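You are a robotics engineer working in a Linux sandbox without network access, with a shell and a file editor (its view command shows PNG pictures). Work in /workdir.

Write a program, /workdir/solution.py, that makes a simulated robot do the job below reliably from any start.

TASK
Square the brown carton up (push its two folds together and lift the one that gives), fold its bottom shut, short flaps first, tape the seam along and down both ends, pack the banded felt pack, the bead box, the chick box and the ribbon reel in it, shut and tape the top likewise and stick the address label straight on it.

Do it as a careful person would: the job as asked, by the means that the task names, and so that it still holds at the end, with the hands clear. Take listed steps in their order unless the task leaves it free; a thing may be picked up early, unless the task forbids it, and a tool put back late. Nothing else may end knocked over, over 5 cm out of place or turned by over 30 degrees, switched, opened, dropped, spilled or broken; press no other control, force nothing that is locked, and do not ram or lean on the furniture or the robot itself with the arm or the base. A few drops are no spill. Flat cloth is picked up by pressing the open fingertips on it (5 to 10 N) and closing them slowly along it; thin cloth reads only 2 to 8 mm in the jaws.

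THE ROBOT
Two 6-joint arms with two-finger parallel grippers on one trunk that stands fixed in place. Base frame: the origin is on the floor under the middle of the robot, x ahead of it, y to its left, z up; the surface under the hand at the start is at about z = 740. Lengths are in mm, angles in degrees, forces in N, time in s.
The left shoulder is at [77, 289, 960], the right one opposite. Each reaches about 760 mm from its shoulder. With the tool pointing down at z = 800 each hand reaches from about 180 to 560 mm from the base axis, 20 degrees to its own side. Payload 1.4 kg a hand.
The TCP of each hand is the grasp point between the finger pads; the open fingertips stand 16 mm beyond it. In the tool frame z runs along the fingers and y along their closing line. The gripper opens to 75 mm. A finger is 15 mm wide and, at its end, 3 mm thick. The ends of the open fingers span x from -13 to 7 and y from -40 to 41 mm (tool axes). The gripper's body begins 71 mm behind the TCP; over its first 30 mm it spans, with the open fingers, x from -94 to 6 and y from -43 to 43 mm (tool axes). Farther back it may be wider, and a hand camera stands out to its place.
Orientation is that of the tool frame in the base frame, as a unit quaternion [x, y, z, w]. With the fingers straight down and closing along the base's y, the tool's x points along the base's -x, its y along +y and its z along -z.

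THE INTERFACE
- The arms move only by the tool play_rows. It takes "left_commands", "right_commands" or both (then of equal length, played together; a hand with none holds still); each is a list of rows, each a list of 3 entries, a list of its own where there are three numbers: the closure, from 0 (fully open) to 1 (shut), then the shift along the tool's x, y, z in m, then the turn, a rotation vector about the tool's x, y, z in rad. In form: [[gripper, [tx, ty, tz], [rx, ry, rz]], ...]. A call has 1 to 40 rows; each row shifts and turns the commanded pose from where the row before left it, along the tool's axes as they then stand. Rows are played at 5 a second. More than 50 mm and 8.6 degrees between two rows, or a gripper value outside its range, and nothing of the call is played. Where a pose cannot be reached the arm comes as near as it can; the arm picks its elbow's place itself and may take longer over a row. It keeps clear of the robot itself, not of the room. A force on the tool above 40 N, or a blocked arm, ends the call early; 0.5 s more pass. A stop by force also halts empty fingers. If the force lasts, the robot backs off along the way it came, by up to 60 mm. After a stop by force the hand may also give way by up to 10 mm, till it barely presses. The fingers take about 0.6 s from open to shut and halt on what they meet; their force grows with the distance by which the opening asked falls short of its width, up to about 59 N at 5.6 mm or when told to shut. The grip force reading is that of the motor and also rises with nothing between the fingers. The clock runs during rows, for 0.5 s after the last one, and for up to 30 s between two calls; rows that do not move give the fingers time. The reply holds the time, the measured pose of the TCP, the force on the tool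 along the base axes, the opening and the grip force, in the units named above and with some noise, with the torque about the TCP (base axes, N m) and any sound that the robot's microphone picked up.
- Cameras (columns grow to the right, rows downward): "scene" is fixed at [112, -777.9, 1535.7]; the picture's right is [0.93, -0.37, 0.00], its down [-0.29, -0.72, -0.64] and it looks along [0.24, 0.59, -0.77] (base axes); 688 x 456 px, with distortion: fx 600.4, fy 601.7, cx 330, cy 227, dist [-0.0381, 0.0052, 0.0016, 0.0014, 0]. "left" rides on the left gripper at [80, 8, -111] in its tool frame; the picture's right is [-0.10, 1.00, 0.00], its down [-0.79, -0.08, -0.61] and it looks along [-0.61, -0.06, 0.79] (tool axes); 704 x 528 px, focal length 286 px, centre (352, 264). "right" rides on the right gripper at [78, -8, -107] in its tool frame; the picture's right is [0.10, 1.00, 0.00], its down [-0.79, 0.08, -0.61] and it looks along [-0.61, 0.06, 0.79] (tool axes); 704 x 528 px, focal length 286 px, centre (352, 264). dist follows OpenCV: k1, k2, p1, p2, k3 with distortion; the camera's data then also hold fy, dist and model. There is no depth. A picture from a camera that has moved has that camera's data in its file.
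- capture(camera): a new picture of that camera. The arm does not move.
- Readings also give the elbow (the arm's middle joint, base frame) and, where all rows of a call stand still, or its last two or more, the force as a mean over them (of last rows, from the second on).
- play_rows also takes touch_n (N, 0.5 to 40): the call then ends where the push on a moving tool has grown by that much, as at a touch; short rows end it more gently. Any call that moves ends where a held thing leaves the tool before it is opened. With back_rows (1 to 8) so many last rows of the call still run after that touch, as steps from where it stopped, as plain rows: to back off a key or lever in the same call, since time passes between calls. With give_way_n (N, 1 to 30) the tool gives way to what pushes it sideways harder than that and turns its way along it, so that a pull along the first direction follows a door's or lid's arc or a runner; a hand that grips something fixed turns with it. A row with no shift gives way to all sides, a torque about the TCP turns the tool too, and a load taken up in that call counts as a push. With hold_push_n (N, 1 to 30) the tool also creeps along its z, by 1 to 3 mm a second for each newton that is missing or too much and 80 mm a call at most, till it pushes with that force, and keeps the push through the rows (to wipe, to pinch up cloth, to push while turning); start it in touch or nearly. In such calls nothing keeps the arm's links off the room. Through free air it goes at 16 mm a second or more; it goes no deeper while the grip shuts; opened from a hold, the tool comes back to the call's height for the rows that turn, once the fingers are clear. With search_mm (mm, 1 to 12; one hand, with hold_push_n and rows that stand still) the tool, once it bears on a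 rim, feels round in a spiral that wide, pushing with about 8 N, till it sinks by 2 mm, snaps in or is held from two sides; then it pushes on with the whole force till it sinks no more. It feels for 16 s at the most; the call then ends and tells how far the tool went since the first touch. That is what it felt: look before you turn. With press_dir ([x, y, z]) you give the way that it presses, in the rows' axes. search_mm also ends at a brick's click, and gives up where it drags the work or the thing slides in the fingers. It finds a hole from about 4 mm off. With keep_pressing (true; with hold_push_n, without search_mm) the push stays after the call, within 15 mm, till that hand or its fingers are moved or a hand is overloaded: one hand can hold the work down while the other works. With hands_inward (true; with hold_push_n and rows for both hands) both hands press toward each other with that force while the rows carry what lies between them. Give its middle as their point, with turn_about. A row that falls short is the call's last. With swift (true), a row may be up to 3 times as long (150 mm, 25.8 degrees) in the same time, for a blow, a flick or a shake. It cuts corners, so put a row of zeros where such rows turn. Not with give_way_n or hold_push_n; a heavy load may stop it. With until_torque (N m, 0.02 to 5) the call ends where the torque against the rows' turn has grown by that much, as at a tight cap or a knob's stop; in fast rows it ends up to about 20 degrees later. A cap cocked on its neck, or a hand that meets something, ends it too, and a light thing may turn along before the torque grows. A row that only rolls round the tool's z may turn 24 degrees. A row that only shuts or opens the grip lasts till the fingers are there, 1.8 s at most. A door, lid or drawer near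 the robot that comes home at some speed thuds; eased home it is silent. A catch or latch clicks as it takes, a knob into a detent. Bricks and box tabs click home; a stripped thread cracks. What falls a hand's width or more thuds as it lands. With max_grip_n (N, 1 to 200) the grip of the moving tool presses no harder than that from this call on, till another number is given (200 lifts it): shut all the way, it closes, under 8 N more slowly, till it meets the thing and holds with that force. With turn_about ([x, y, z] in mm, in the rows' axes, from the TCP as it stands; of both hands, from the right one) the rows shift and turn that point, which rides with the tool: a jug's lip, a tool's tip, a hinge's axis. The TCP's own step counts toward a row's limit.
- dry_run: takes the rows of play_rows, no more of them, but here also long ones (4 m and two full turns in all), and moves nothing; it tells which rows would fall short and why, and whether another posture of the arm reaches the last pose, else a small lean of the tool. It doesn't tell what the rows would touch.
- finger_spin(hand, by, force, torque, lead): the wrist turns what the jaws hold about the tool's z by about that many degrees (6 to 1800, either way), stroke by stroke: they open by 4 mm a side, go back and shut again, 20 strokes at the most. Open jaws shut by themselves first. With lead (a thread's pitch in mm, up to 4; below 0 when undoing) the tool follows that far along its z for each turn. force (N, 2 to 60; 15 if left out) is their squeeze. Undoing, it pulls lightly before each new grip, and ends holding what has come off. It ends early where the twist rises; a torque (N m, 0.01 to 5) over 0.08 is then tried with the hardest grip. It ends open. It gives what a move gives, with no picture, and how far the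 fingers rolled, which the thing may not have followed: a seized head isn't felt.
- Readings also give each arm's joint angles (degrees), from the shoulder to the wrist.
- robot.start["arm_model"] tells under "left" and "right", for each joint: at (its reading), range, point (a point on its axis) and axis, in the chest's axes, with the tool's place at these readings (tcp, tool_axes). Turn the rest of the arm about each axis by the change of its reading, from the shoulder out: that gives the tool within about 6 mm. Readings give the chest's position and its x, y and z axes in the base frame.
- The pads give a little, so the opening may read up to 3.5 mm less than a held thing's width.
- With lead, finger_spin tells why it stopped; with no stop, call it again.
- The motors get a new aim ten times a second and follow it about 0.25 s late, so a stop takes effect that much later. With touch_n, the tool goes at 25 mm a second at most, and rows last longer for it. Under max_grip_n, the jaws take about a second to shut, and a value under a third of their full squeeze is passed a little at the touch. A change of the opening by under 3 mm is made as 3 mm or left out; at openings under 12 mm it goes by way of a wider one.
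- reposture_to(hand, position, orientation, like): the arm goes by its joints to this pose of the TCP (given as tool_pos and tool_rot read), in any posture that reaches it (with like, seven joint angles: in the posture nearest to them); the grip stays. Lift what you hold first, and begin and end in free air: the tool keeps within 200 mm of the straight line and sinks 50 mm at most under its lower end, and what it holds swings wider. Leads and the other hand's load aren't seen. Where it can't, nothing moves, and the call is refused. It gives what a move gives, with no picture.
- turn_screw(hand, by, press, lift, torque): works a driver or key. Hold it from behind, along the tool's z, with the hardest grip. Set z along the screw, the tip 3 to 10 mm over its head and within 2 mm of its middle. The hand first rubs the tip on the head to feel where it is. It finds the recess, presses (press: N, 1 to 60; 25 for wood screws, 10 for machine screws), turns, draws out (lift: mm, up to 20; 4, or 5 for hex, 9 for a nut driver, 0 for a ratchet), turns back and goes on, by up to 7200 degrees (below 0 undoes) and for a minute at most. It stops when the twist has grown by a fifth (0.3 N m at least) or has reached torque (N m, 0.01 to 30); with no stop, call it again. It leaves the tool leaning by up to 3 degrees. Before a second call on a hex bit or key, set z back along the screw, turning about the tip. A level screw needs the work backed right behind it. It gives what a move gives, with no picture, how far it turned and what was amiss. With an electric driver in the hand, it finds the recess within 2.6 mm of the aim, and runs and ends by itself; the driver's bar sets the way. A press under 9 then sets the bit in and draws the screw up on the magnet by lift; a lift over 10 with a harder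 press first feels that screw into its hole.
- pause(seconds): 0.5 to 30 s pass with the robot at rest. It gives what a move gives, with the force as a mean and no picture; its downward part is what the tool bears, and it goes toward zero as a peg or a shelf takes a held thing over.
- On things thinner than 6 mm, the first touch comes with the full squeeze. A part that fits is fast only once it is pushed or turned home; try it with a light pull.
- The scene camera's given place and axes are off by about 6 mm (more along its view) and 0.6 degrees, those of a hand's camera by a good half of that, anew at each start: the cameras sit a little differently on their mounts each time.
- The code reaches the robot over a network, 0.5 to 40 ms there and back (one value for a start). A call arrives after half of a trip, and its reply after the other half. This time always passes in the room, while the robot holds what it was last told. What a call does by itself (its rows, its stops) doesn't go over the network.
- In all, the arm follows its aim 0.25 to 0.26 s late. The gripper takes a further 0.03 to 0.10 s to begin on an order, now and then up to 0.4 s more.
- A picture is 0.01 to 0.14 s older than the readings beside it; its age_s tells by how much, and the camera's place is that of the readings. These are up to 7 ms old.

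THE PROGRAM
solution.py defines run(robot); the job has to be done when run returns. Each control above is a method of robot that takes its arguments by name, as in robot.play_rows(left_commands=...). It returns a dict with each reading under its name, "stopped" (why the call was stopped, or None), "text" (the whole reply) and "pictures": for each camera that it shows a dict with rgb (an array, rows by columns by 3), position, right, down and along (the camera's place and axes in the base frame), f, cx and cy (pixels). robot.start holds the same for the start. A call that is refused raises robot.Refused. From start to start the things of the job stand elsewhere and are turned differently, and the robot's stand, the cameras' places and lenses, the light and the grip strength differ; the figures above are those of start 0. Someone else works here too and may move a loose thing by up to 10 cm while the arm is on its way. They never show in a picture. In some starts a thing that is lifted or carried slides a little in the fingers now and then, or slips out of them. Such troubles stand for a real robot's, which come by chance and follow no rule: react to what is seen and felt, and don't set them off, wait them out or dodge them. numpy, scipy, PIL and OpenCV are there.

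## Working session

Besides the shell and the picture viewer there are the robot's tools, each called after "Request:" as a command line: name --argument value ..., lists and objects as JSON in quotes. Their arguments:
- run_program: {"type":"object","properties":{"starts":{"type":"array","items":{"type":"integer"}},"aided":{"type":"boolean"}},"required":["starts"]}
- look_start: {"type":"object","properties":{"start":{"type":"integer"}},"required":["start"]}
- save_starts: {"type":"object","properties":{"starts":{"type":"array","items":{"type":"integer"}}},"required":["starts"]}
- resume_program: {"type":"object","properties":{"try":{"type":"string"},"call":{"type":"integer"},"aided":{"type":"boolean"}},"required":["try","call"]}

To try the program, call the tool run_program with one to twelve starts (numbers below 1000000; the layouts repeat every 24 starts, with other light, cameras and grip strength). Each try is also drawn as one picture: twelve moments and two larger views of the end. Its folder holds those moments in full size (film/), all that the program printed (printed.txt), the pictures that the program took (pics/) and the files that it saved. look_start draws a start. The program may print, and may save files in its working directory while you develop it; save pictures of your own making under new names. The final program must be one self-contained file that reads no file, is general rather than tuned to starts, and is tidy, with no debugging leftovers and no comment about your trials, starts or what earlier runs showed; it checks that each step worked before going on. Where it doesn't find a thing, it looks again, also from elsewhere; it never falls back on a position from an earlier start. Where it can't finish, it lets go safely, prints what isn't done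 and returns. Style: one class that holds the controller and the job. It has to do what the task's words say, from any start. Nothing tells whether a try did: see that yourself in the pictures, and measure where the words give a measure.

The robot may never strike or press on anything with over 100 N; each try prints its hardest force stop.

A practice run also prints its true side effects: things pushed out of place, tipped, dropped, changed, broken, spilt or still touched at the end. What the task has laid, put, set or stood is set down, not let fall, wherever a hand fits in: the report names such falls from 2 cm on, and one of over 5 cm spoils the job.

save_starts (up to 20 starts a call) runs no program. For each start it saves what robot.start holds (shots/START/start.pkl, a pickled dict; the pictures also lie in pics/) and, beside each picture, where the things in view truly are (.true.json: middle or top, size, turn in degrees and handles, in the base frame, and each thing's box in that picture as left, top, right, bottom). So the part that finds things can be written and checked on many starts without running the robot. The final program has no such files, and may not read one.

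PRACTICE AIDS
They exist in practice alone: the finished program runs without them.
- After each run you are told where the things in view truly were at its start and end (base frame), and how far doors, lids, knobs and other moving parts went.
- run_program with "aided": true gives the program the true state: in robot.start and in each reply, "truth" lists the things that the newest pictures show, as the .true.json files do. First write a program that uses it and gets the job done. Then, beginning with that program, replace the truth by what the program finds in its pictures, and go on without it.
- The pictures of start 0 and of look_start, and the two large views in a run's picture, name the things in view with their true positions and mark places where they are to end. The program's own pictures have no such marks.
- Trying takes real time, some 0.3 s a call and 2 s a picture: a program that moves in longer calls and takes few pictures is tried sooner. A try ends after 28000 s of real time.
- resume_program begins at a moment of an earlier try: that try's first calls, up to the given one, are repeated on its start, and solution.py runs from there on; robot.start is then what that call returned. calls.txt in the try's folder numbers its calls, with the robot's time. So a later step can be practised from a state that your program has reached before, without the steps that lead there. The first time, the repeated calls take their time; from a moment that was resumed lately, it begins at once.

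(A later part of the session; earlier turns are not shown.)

View /workdir/v/scenes0.png

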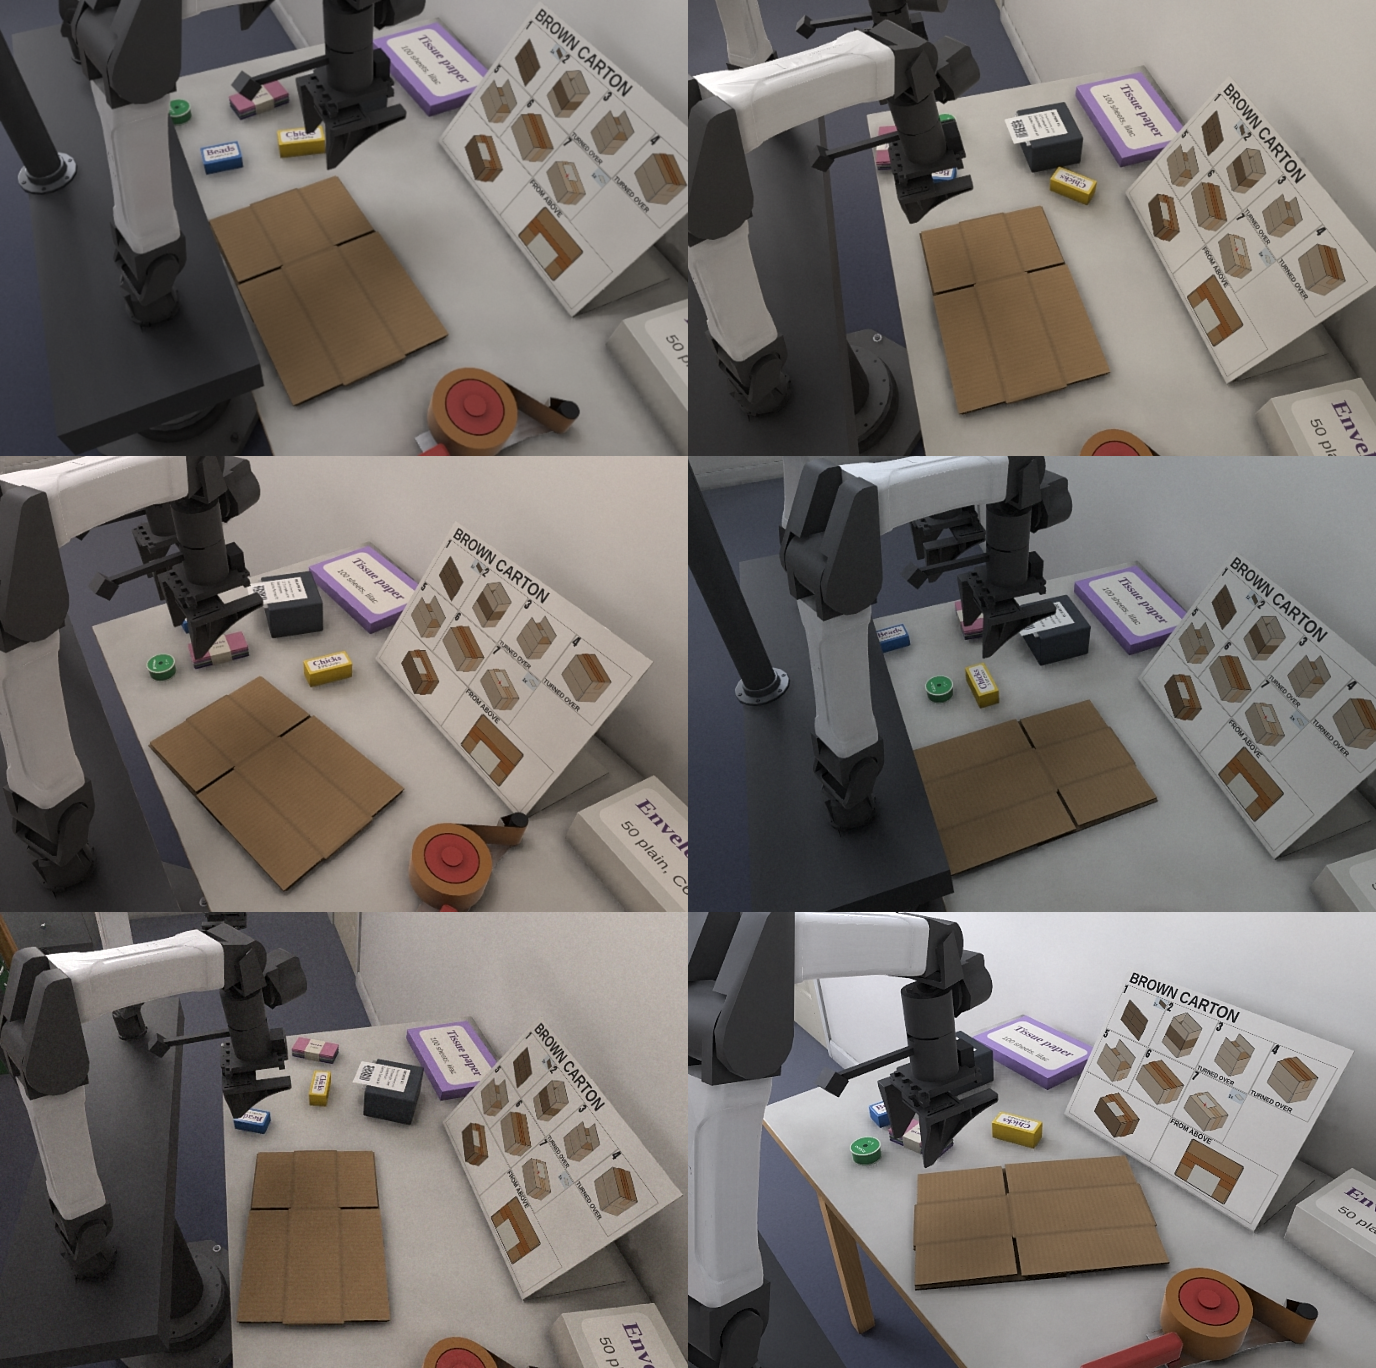

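View /workdir/v/board.png

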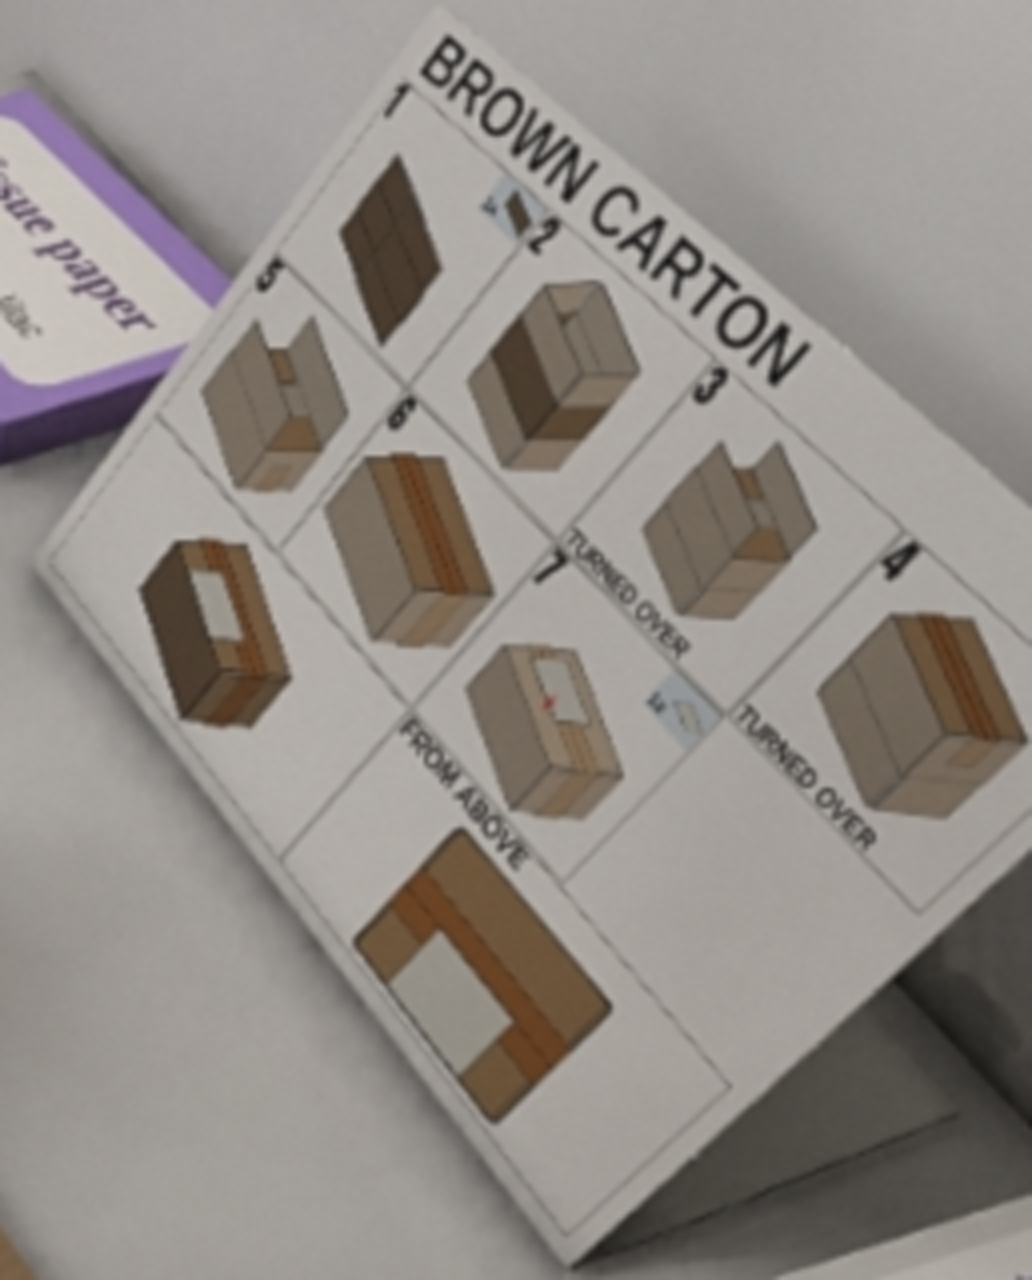

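View /workdir/v/scenes1.png

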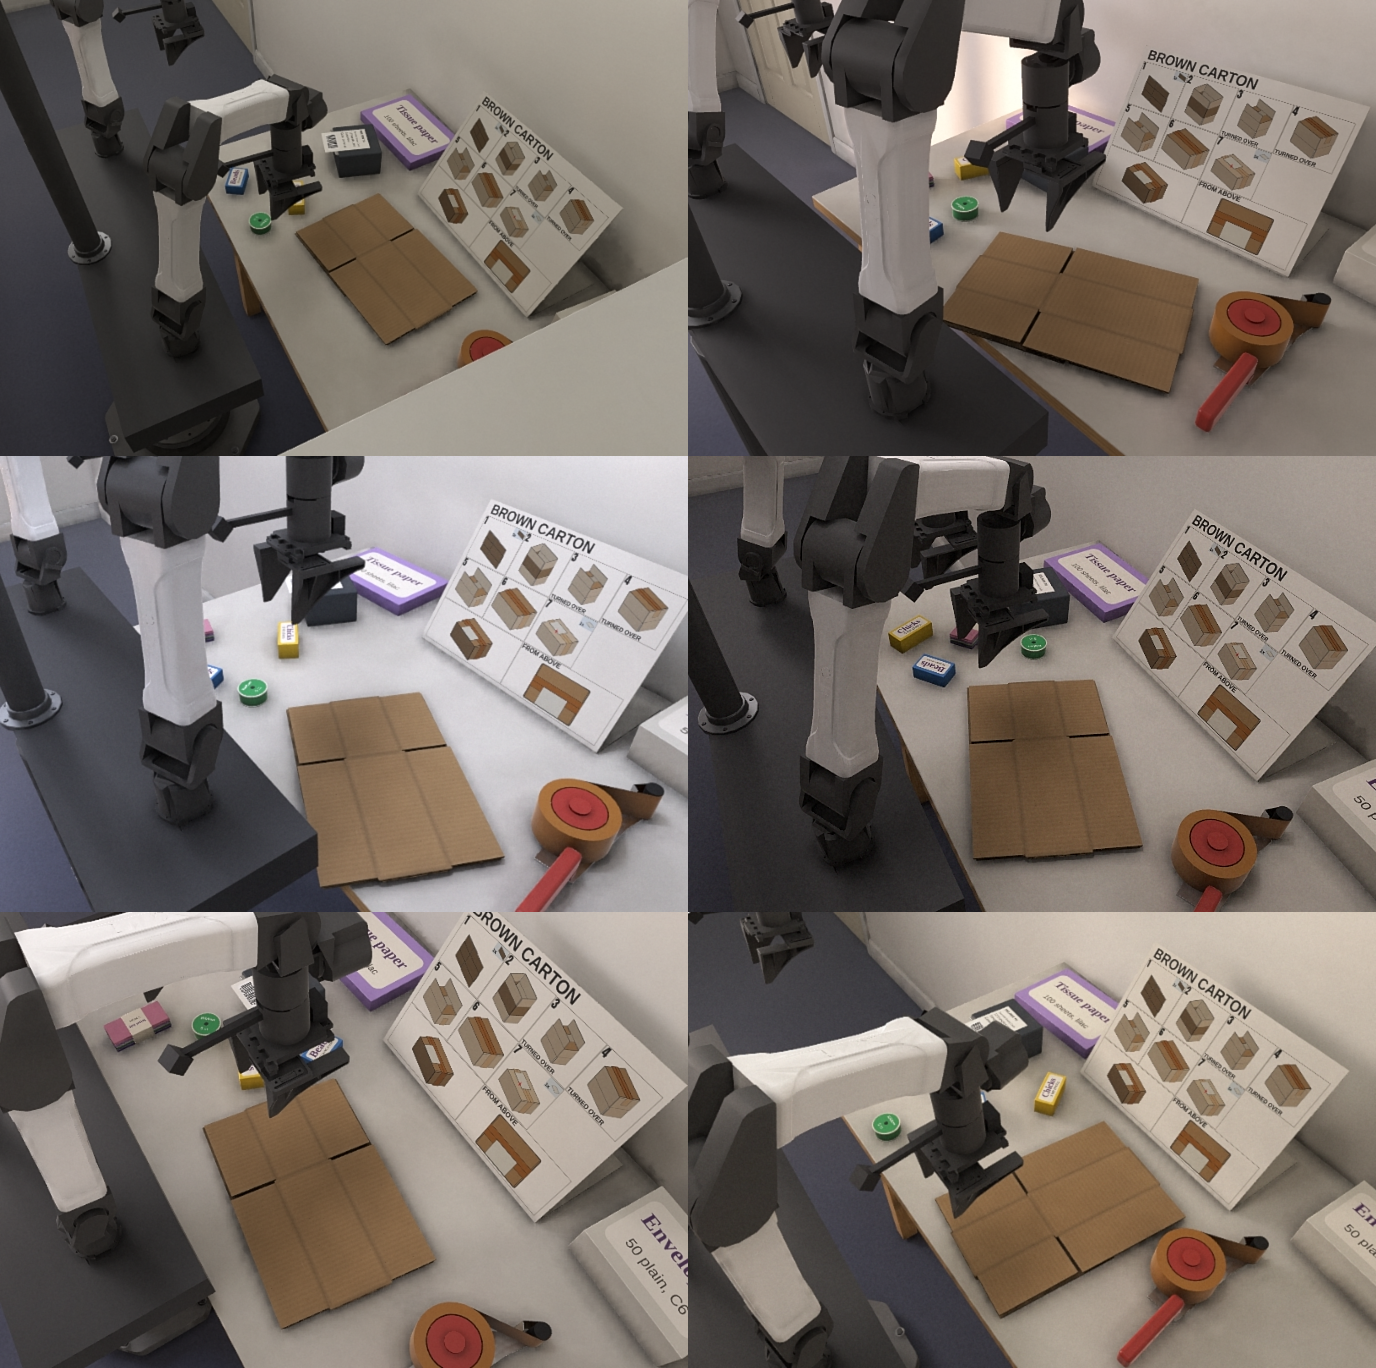

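View /workdir/v/scenes2.png

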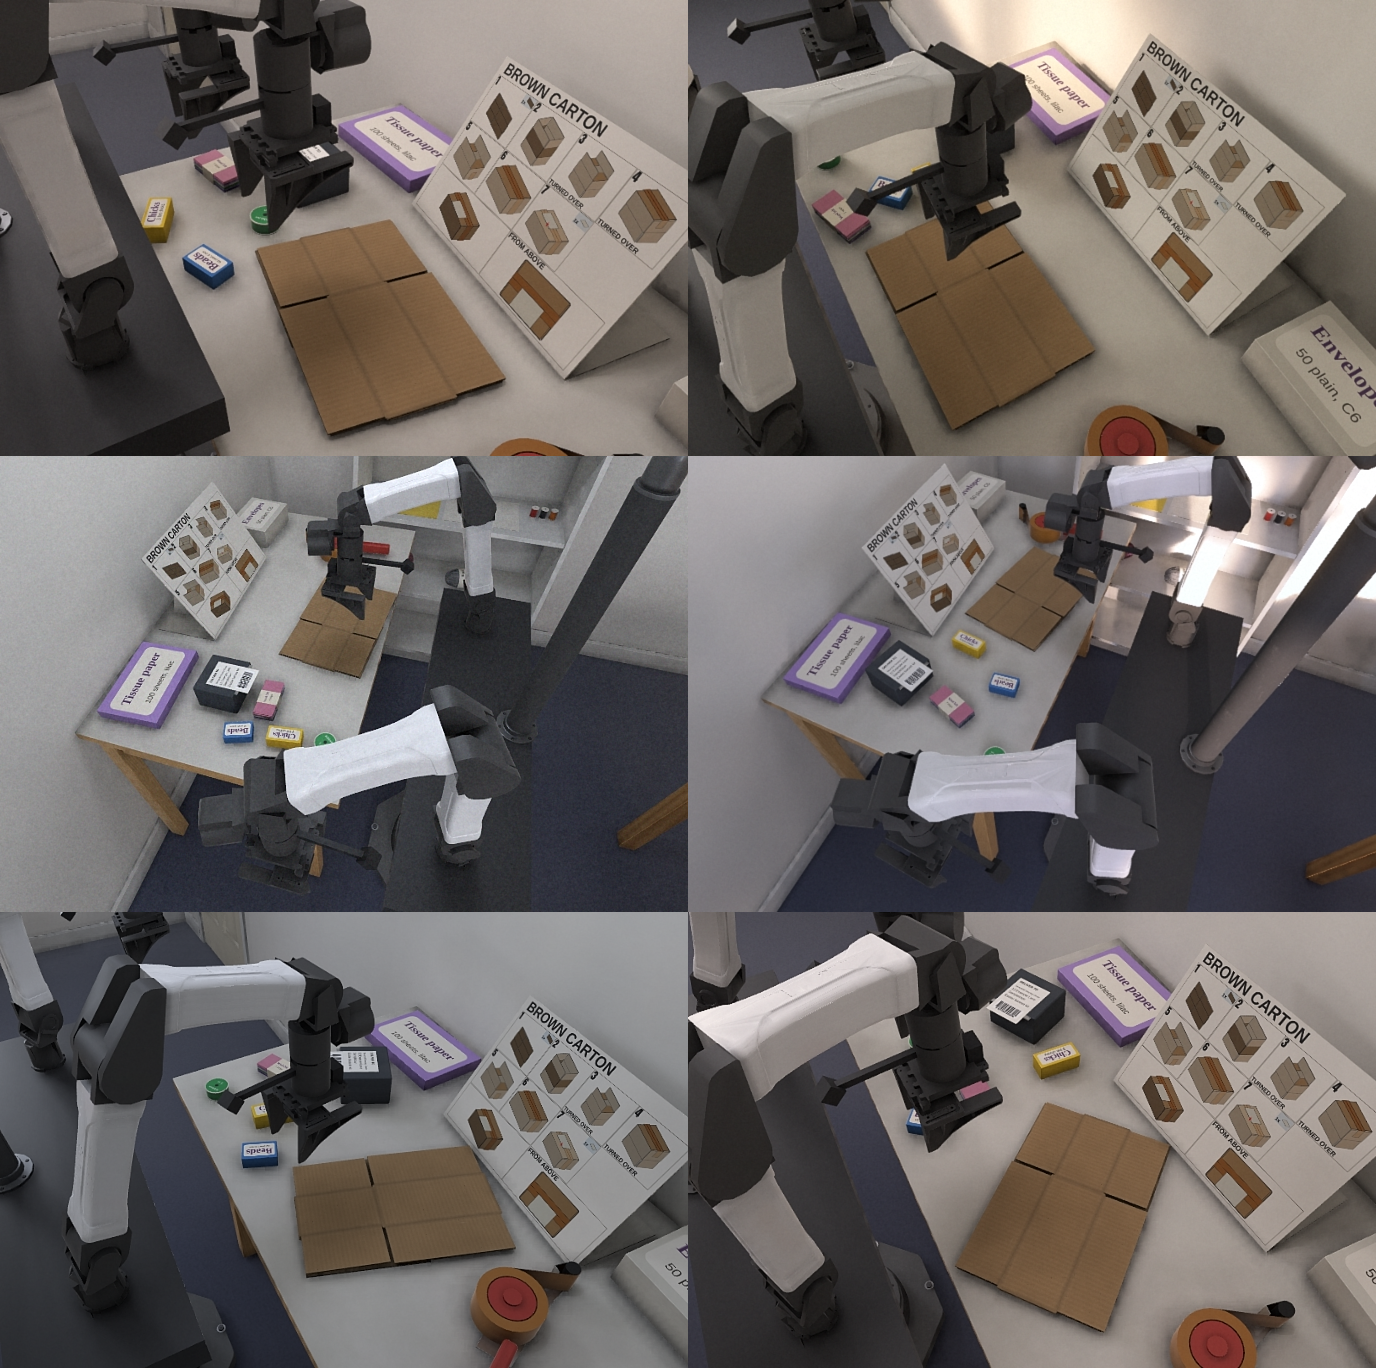

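View /workdir/v/scenes3.png

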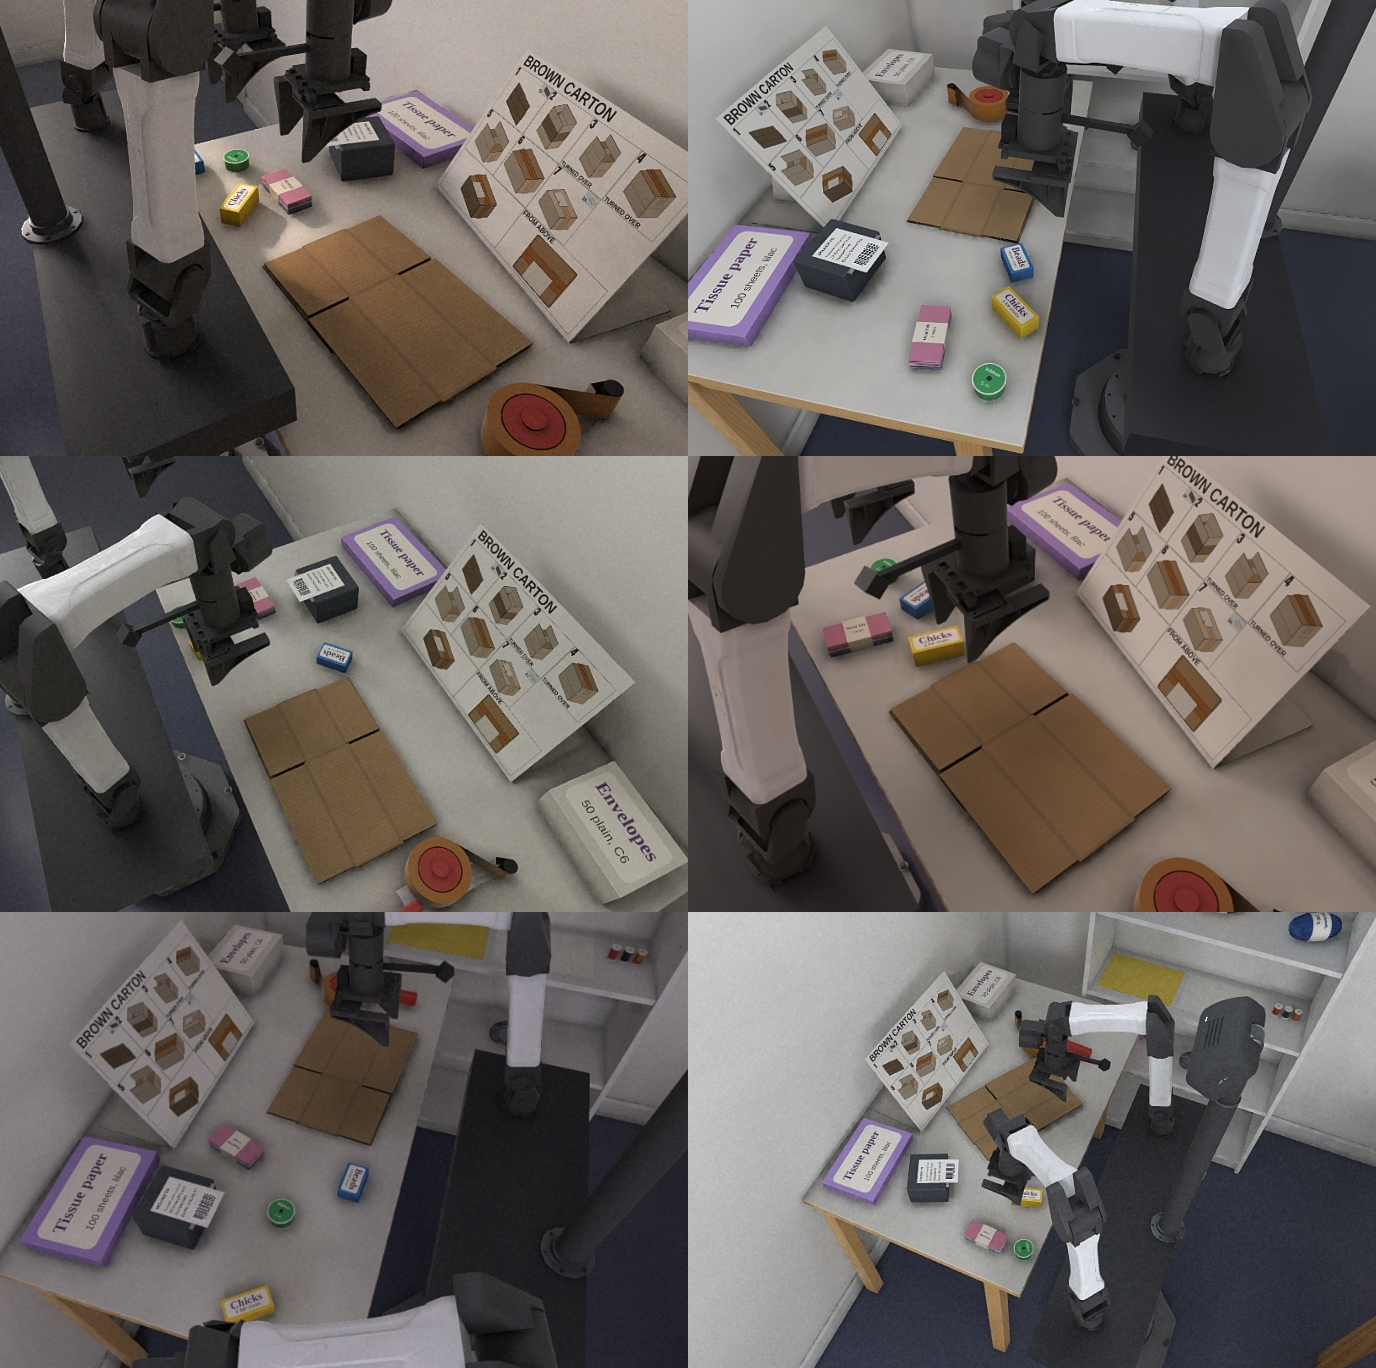

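```bash
cd /workdir; python3 -c "
import json
seen=set()
for i in range(24):
    for c in ['scene','left','right']:
        for t in json.load(open(f'shots/{i}/pics/000_{c}.true.json'))['things']:
            if t['name'] not in seen or 'gun' in t['name']:
                seen.add(t['name']); t.pop('box',0); print(i,c,t)
"; python3 -c "
import pickle,numpy as np
for i in range(24):
    s=pickle.load(open(f'shots/{i}/start.pkl','rb'))
    p=s['pictures']['scene']
    print(i,s['left_tool_pos'],s['right_tool_pos'],s['chest position'],p['position'],p['f'],p['rgb'].shape,s['pictures']['left']['rgb'].shape,s['pictures']['left']['f'],s['pictures']['right']['f'], list(s['pictures']['left'].keys())==list(s['pictures']['right'].keys()), 'dist' in s['pictures']['left'])
"
```

```text
0 scene {'name': 'brown carton', 'centre': [300.0, -190.0, 742.0], 'size': [220.0, 96.0, 4.0], 'yaw': -86.0, 'tilt': 0, 'foot_top_z': [740.0, 743.0]}
0 scene {'name': 'banded felt pack', 'centre': [349.0, 176.0, 753.0], 'size': [111.0, 53.0, 26.0], 'yaw': -172.0, 'tilt': 0, 'foot_top_z': [740.0, 766.0]}
0 scene {'name': 'brown carton inside', 'top': [258.0, -193.0, 818.0], 'size': [208.0, 138.0], 'yaw': -86.0}
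0 scene {'name': 'bead box', 'centre': [233.0, 40.0, 754.0], 'size': [70.0, 45.0, 28.0], 'yaw': -6.0, 'tilt': 0, 'foot_top_z': [740.0, 768.0]}
0 scene {'name': 'chick box', 'centre': [382.0, 21.0, 757.0], 'size': [85.0, 40.0, 35.0], 'yaw': -13.0, 'tilt': 0, 'foot_top_z': [740.0, 775.0]}
0 scene {'name': 'ribbon reel', 'centre': [187.0, 201.0, 752.0], 'size': [54.0, 54.0, 24.0], 'yaw': 100.0, 'tilt': 0, 'foot_top_z': [740.0, 764.0]}
0 scene {'name': 'address label', 'centre': [488.0, 105.0, 815.0], 'size': [76.0, 114.0, 0.0], 'yaw': -90.0, 'tilt': 0, 'foot_top_z': [814.0, 816.0]}
0 scene {'name': 'brown carton left wall', 'centre': [297.0, -155.0, 748.0], 'moves': 'turns', 'axis': [-1.0, -0.07, 0.0], 'pivot': [302.0, -230.0, 749.0], 'now': 2.0, 'shut_open': [90.0, 0.0]}
0 scene {'name': 'brown carton front top flap', 'centre': [386.0, -184.0, 742.0], 'handles': [[416.0, -182.0, 742.0]], 'moves': 'turns', 'axis': [0.07, -1.0, 0.0], 'pivot': [348.0, -187.0, 742.0], 'now': 0.0, 'shut_open': [90.0, 0.0]}
0 scene {'name': 'brown carton left top flap', 'centre': [380.0, -149.0, 748.0], 'handles': [[409.0, -147.0, 748.0]], 'moves': 'turns', 'axis': [-0.07, 1.0, -0.03], 'pivot': [342.0, -152.0, 748.0], 'now': 0.0, 'shut_open': [90.0, 0.0]}
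0 scene {'name': 'brown carton back wall', 'centre': [310.0, -340.0, 751.0], 'moves': 'turns', 'axis': [-1.0, -0.07, 0.0], 'pivot': [317.0, -449.0, 749.0], 'now': 178.0, 'shut_open': [90.0, 0.0]}
0 scene {'name': 'brown carton back top flap', 'centre': [396.0, -334.0, 751.0], 'handles': [[425.0, -332.0, 751.0]], 'moves': 'turns', 'axis': [-0.07, 1.0, 0.0], 'pivot': [358.0, -336.0, 751.0], 'now': 0.0, 'shut_open': [90.0, 0.0]}
0 scene {'name': 'brown carton left bottom flap', 'centre': [215.0, -160.0, 748.0], 'handles': [[187.0, -186.0, 749.0]], 'moves': 'turns', 'axis': [0.07, -1.0, 0.03], 'pivot': [253.0, -158.0, 748.0], 'now': 0.0, 'shut_open': [90.0, 0.0]}
0 scene {'name': 'brown carton front bottom flap', 'centre': [214.0, -196.0, 742.0], 'handles': [[181.0, -162.0, 742.0]], 'moves': 'turns', 'axis': [-0.07, 1.0, 0.0], 'pivot': [252.0, -193.0, 742.0], 'now': 0.0, 'shut_open': [90.0, 0.0]}
0 scene {'name': 'brown carton back bottom flap', 'centre': [223.0, -345.0, 751.0], 'handles': [[196.0, -383.0, 751.0]], 'moves': 'turns', 'axis': [0.07, -1.0, 0.0], 'pivot': [262.0, -343.0, 751.0], 'now': 0.0, 'shut_open': [90.0, 0.0]}
0 scene {'name': 'brown carton right wall', 'centre': [312.0, -375.0, 744.0], 'moves': 'turns', 'axis': [-1.0, -0.07, 0.0], 'pivot': [307.0, -300.0, 743.0], 'now': 2.0, 'shut_open': [90.0, 0.0]}
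1 scene {'name': 'brown carton right bottom flap', 'centre': [351.0, -290.0, 744.0], 'handles': [[321.0, -266.0, 744.0]], 'moves': 'turns', 'axis': [0.0, 1.0, -0.03], 'pivot': [389.0, -290.0, 744.0], 'now': -0.0, 'shut_open': [90.0, 0.0]}
2 scene {'name': 'label feeder', 'centre': [580.0, 141.0, 777.0], 'size': [120.0, 118.0, 75.0], 'yaw': -106.0, 'tilt': 0, 'foot_top_z': [740.0, 815.0]}
7 scene {'name': 'red tape gun', 'centre': [488.0, -510.0, 769.0], 'size': [307.0, 125.0, 58.0], 'yaw': 3.0, 'tilt': 0, 'foot_top_z': [740.0, 798.0], 'handles': [[396.0, -533.0, 769.0]]}
7 left {'name': 'red tape gun', 'centre': [488.0, -510.0, 769.0], 'size': [307.0, 125.0, 58.0], 'yaw': 3.0, 'tilt': 0, 'foot_top_z': [740.0, 798.0], 'handles': [[396.0, -533.0, 769.0]]}
7 right {'name': 'red tape gun', 'centre': [488.0, -510.0, 769.0], 'size': [307.0, 125.0, 58.0], 'yaw': 3.0, 'tilt': 0, 'foot_top_z': [740.0, 798.0], 'handles': [[396.0, -533.0, 769.0]]}
11 scene {'name': 'brown carton right top flap', 'centre': [633.0, -187.0, 744.0], 'handles': [[637.0, -158.0, 744.0]], 'moves': 'turns', 'axis': [0.99, -0.11, 0.03], 'pivot': [629.0, -225.0, 744.0], 'now': -0.0, 'shut_open': [90.0, 0.0]}
0 [312.0, 115.9, 995.2] [325.3, -223.2, 986.6] [0.2, 0.1, 959.9] [ 112.  -777.9 1535.7] 600.4 (456, 688, 3) (528, 704, 3) 286.0 286.0 True False
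1 [298.8, 148.6, 993.4] [308.8, -120.5, 978.1] [-0.1, -0.0, 960.1] [ 317.2 -655.8 1578.6] 549.3 (456, 688, 3) (528, 704, 3) 286.0 286.0 True False
2 [316.5, 101.5, 955.4] [305.4, -129.7, 1002.0] [-0.0, -0.1, 960.0] [ 170.9 -757.9 1499.1] 580.8 (456, 688, 3) (528, 704, 3) 286.0 286.0 True False
3 [268.8, 53.7, 1000.5] [290.6, -164.6, 1007.8] [0.0, 0.0, 959.9] [ 130.6 -797.9 1527.9] 570.9 (456, 688, 3) (528, 704, 3) 286.0 286.0 True False
4 [263.9, 464.2, 986.5] [307.3, -121.5, 992.7] [0.1, 0.1, 960.0] [ 357.8 -729.9 1533.6] 494.8 (456, 688, 3) (528, 704, 3) 286.0 286.0 True False
5 [274.1, 446.3, 954.3] [355.1, -171.9, 955.1] [0.0, 0.0, 960.0] [  74.7 -729.  1403.5] 600.5 (456, 688, 3) (528, 704, 3) 286.0 286.0 True False
6 [268.9, 451.8, 984.2] [307.9, -126.2, 955.6] [0.1, 0.0, 960.1] [  39.4 -939.1 1817.2] 600.5 (456, 688, 3) (528, 704, 3) 286.0 286.0 True False
7 [356.9, 479.8, 952.4] [313.3, -240.3, 955.4] [0.2, -0.1, 960.2] [-116.6 -688.  1393.9] 570.0 (456, 688, 3) (528, 704, 3) 286.0 286.0 True False
8 [293.9, 414.0, 954.3] [279.4, -182.4, 1011.2] [0.2, -0.1, 960.1] [ -73.7 -783.9 1394.2] 579.4 (456, 688, 3) (528, 704, 3) 286.0 286.0 True False
9 [315.3, 107.1, 955.3] [313.7, -114.7, 955.5] [0.2, 0.0, 960.0] [  72.6 -725.1 1470.3] 558.9 (456, 688, 3) (528, 704, 3) 286.0 286.0 True False
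10 [273.9, 2.6, 955.9] [325.1, -302.5, 1007.3] [-0.2, 0.2, 960.0] [ 178.3 -701.4 1621.8] 600.5 (456, 688, 3) (528, 704, 3) 286.0 286.0 True False
11 [289.7, 420.0, 953.4] [311.9, -239.1, 955.4] [0.1, -0.0, 960.0] [ 144.3 -627.1 1582.1] 558.8 (456, 688, 3) (528, 704, 3) 286.0 286.0 True False
12 [273.6, 6.0, 955.8] [276.2, -281.1, 977.0] [0.0, 0.0, 960.0] [  75.8 -819.2 1392.3] 593.1 (456, 688, 3) (528, 704, 3) 286.0 286.0 True False
13 [303.2, 142.0, 1000.0] [350.3, -179.5, 955.2] [-0.1, -0.0, 960.1] [ 215.1 -636.5 1575.2] 554.6 (456, 688, 3) (528, 704, 3) 286.0 286.0 True False
14 [289.6, 422.5, 953.9] [344.2, -192.5, 954.9] [-0.0, 0.0, 960.0] [ 200.8  607.1 1674.3] 436.9 (456, 688, 3) (528, 704, 3) 286.0 286.0 True False
15 [301.6, 395.8, 953.0] [282.3, -275.6, 955.2] [0.2, 0.1, 960.0] [ 144.5  508.4 1670.9] 433.5 (456, 688, 3) (528, 704, 3) 286.0 286.0 True False
16 [293.9, 414.3, 990.1] [377.1, -236.3, 955.0] [0.1, -0.2, 959.9] [ 170.2 -776.2 1526. ] 535.6 (456, 688, 3) (528, 704, 3) 286.0 286.0 True False
17 [324.0, 83.1, 954.9] [279.8, -183.0, 1006.3] [0.1, 0.1, 960.1] [ 207.6 -630.  1600.4] 560.2 (456, 688, 3) (528, 704, 3) 286.0 286.0 True False
18 [264.7, 71.1, 991.5] [288.4, -168.0, 1007.6] [-0.1, 0.1, 960.0] [  31.2 -782.8 1391.1] 572.0 (456, 688, 3) (528, 704, 3) 286.0 286.0 True False
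19 [292.6, 160.6, 1001.8] [321.7, -85.8, 955.2] [0.1, 0.1, 960.0] [ 253.6  714.6 1462.8] 491.8 (456, 688, 3) (528, 704, 3) 286.0 286.0 True False
20 [297.2, 406.4, 953.4] [275.2, -189.1, 1018.8] [0.0, -0.0, 959.9] [ 250.5 -693.6 1676.4] 503.8 (456, 688, 3) (528, 704, 3) 286.0 286.0 True False
21 [316.6, 108.8, 955.3] [337.6, -204.2, 975.8] [-0.2, 0.1, 960.1] [ 128.6 -680.4 1483.2] 591.8 (456, 688, 3) (528, 704, 3) 286.0 286.0 True False
22 [301.2, 392.6, 953.7] [332.3, -277.0, 1013.0] [0.0, -0.1, 960.0] [ 228.   462.3 1686.4] 538.2 (456, 688, 3) (528, 704, 3) 286.0 286.0 True False
23 [316.8, 107.7, 955.6] [323.9, -224.0, 992.4] [0.1, 0.1, 960.0] [  17.6  775.8 2273.7] 600.5 (456, 688, 3) (528, 704, 3) 286.0 286.0 True False
```

```bash
cd /workdir; cat > solution.py <<'EOF'
import os, sys, time, inspect
import numpy as np
from scipy.spatial.transform import Rotation as Rot

def show(r, tag):
    print('-----', tag, 'stopped:', r['stopped'], 'pics:', list(r.get('pictures', {}).keys()), 'keys', [k for k in r if k not in ('text',)])
    print(r['text'])

def run(robot):
    print(os.getcwd(), os.listdir('.'), [a for a in dir(robot) if not a.startswith('_')])
    s = robot.start
    for t in s.get('truth', []): print(t)
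    t0 = time.time()
    r = robot.play_rows(right_commands=[[0, [0, 0, 0], [0, 0, 0]]]*3); show(r, 'still'); print(time.time()-t0)
    r = robot.play_rows(right_commands=[[0, [0, 0, 0], [0, 0, 0]]]*3); show(r, 'still'); print(time.time()-t0)
    r = robot.play_rows(right_commands=[[0, [0, -0.02, 0], [0, 0, 0]]]*10); show(r, '-y 200'); print(time.time()-t0)
    r = robot.play_rows(right_commands=[[0, [0, 0, 0], [0, 0, 0]]]*3); show(r, 'still'); print(time.time()-t0)
    r = robot.play_rows(right_commands=[[0, [-0.01, 0, 0], [0, 0, 0]]]*10); show(r, '+x 100'); print(time.time()-t0)
    r = robot.play_rows(right_commands=[[0, [0, -0.01, 0.005], [0, 0, 0]]]*15); show(r, '-y 150 down 75'); print(time.time()-t0)
    r = robot.capture(camera='right'); show(r, 'cap'); print(time.time()-t0)
    for t in r.get('truth', []): print(t)
    r = robot.dry_run(right_commands=[[0, [0, 0, -0.3], [0, 0, 0]]]); print(r); print(time.time()-t0)
    r = robot.pause(seconds=2); show(r, 'pause'); print(time.time()-t0)
    r = robot.capture(camera='scene'); show(r, 'cap'); print(time.time()-t0)
EOF
```

```text
(no output)
```

Request:
run_program --starts '[0]' --aided true

```text
start 0: the program ran to its end; ended at 14 s after 10 calls; force stops 0; side effects: none; picture: runs/003_start0/film.png
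truly, at the start (base frame, mm): brown carton middle [300.0, -190.0, 742.0], turned -86.0 degrees; banded felt pack middle [349.0, 176.0, 753.0], turned -172.0 degrees; brown carton inside top [258.0, -193.0, 818.0], turned -86.0 degrees; bead box middle [233.0, 40.0, 754.0], turned -6.0 degrees; chick box middle [382.0, 21.0, 757.0], turned -13.0 degrees; ribbon reel middle [187.0, 201.0, 752.0], turned 100.0 degrees; address label middle [488.0, 105.0, 815.0], turned -90.0 degrees; brown carton left wall middle [297.0, -155.0, 748.0], turned to 2.0 degrees (shut 90.0, open 0.0); brown carton front top flap middle [386.0, -184.0, 742.0], turned to 0.0 degrees (shut 90.0, open 0.0); brown carton left top flap middle [380.0, -149.0, 748.0], turned to 0.0 degrees (shut 90.0, open 0.0); brown carton back wall middle [310.0, -340.0, 751.0], turned to 178.0 degrees (shut 90.0, open 0.0); brown carton back top flap middle [396.0, -334.0, 751.0], turned to 0.0 degrees (shut 90.0, open 0.0); brown carton left bottom flap middle [215.0, -160.0, 748.0], turned to 0.0 degrees (shut 90.0, open 0.0); brown carton front bottom flap middle [214.0, -196.0, 742.0], turned to 0.0 degrees (shut 90.0, open 0.0); brown carton back bottom flap middle [223.0, -345.0, 751.0], turned to 0.0 degrees (shut 90.0, open 0.0); brown carton right wall middle [312.0, -375.0, 744.0], turned to 2.0 degrees (shut 90.0, open 0.0)
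truly, at the end (base frame, mm): brown carton middle [300.0, -190.0, 742.0], turned -86.0 degrees; banded felt pack middle [349.0, 176.0, 753.0], turned -172.0 degrees; bead box middle [233.0, 40.0, 754.0], turned -6.0 degrees; chick box middle [382.0, 21.0, 757.0], turned -13.0 degrees; ribbon reel middle [187.0, 201.0, 752.0], turned 100.0 degrees; address label middle [488.0, 105.0, 815.0], turned -90.0 degrees; red tape gun middle [367.0, -573.0, 769.0], turned 5.0 degrees; brown carton right top flap middle [394.0, -369.0, 744.0], turned to -0.0 degrees (shut 90.0, open 0.0); brown carton right wall middle [312.0, -375.0, 744.0], turned to 2.0 degrees (shut 90.0, open 0.0); brown carton back top flap middle [396.0, -334.0, 751.0], turned to 0.0 degrees (shut 90.0, open 0.0); label feeder middle [514.0, 105.0, 777.0], turned -90.0 degrees; brown carton back wall middle [310.0, -340.0, 751.0], turned to 178.0 degrees (shut 90.0, open 0.0); brown carton right bottom flap middle [230.0, -380.0, 744.0], turned to -0.0 degrees (shut 90.0, open 0.0); envelope box middle [718.0, -640.0, 775.0], turned -94.0 degrees; brown carton back bottom flap middle [223.0, -345.0, 751.0], turned to 0.0 degrees (shut 90.0, open 0.0); brown carton left wall middle [297.0, -155.0, 748.0], turned to 2.0 degrees (shut 90.0, open 0.0)
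truly, parts that move: brown carton left wall turns from 90 (shut) to 0 (open) degrees: 2 at the start, 2 to 2 on the way, 2 at the end; brown carton front top flap turns from 90 (shut) to 0 (open) degrees: 0 at the start, 0 to 0 on the way, 0 at the end; brown carton left top flap turns from 90 (shut) to 0 (open) degrees: 0 at the start, 0 to 0 on the way, 0 at the end; brown carton back wall turns from 90 (shut) to 0 (open) degrees: 178 at the start, 178 to 178 on the way, 178 at the end; brown carton back top flap turns from 90 (shut) to 0 (open) degrees: 0 at the start, 0 to 0 on the way, 0 at the end; brown carton left bottom flap turns from 90 (shut) to 0 (open) degrees: 0 at the start, 0 to 0 on the way, 0 at the end; brown carton front bottom flap turns from 90 (shut) to 0 (open) degrees: 0 at the start, 0 to 0 on the way, 0 at the end; brown carton back bottom flap turns from 90 (shut) to 0 (open) degrees: 0 at the start, 0 to 0 on the way, 0 at the end
arton back top flap', 'centre': [396.0, -334.0, 751.0], 'handles': [[425.0, -332.0, 751.0]], 'moves': 'turns', 'axis': [-0.07, 1.0, 0.0], 'pivot': [358.0, -336.0, 751.0], 'now': 0.0, 'shut_open': [90.0, 0.0]}, {'name': 'label feeder', 'centre': [514.0, 105.0, 777.0], 'size': [120.0, 118.0, 75.0], 'yaw': -90.0, 'tilt': 0, 'foot_top_z': [740.0, 815.0]}, {'name': 'brown carton back wall', 'centre': [310.0, -340.0, 751.0], 'moves': 'turns', 'axis': [-1.0, -0.07, 0.0], 'pivot': [317.0, -449.0, 749.0], 'now': 178.0, 'shut_open': [90.0, 0.0]}, {'name': 'brown carton right bottom flap', 'centre': [230.0, -380.0, 744.0], 'handles': [[198.0, -358.0, 744.0]], 'moves': 'turns', 'axis': [-0.07, 1.0, -0.03], 'pivot': [268.0, -377.0, 744.0], 'now': -0.0, 'shut_open': [90.0, 0.0]}, {'name': 'envelope box', 'centre': [718.0, -640.0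, 775.0], 'size': [200.0, 150.0, 70.0], 'yaw': -94.0, 'tilt': 0, 'foot_top_z': [740.0, 810.0]}, {'name': 'brown carton back bottom flap', 'centre': [223.0, -345.0, 751.0], 'handles': [[196.0, -383.0, 751.0]], 'moves': 'turns', 'axis': [0.07, -1.0, 0.0], 'pivot': [262.0, -343.0, 751.0], 'now': 0.0, 'shut_open': [90.0, 0.0]}], 'pictures': {}}
11.332035779953003
----- pause stopped: None pics: [] keys ['stopped', 't', 'left_tool_pos', 'left_tool_rot', 'left_force', 'left_mean force', 'left_moment', 'left_grip_width', 'left_grip_force', 'left_joint angles', 'left_elbow', 'right_tool_pos', 'right_tool_rot', 'right_force', 'right_mean force', 'right_moment', 'right_grip_width', 'right_grip_force', 'right_joint angles', 'right_elbow', 'chest position', 'chest axes', 'truth', 'pictures']
t: 14.4
left_tool_pos: [312.0, 115.9, 995.2]
left_tool_rot: [0.002, 1.0, -0.003, -0.001]
left_force: [0.6, 0.1, -0.3]
left_mean force: [0.0, 0.09, -0.04]
left_moment: [-0.01, 0.02, 0.01]
left_grip_width: 75.0
left_grip_force: 0.1
left_joint angles: [31.7, 17.0, 0.0, 81.6, 81.3, 89.7, 31.6]
left_elbow: [143.0, 249.0, 1212.0]
right_tool_pos: [419.5, -573.1, 911.7]
right_tool_rot: [0.0, 1.0, -0.004, 0.0]
right_force: [-1.1, 1.4, -1.0]
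right_mean force: [-0.94, 0.85, -0.29]
right_moment: [-0.04, 0.01, -0.06]
right_grip_width: 75.0
right_grip_force: 0.1
right_joint angles: [-34.0, 55.3, 0.0, 38.9, 85.5, 90.4, -33.9]
right_elbow: [257.1, -431.8, 1109.9]
chest position: [0.2, 0.1, 959.9]
chest axes: [[1.0, 0.0, 0.0], [0.0, 1.0, 0.0], [0.0, 0.0, 1.0]]
12.98806118965149
----- cap stopped: None pics: ['scene'] keys ['stopped', 'taken', 'truth', 'pictures']
taken
13.66661286354065
```

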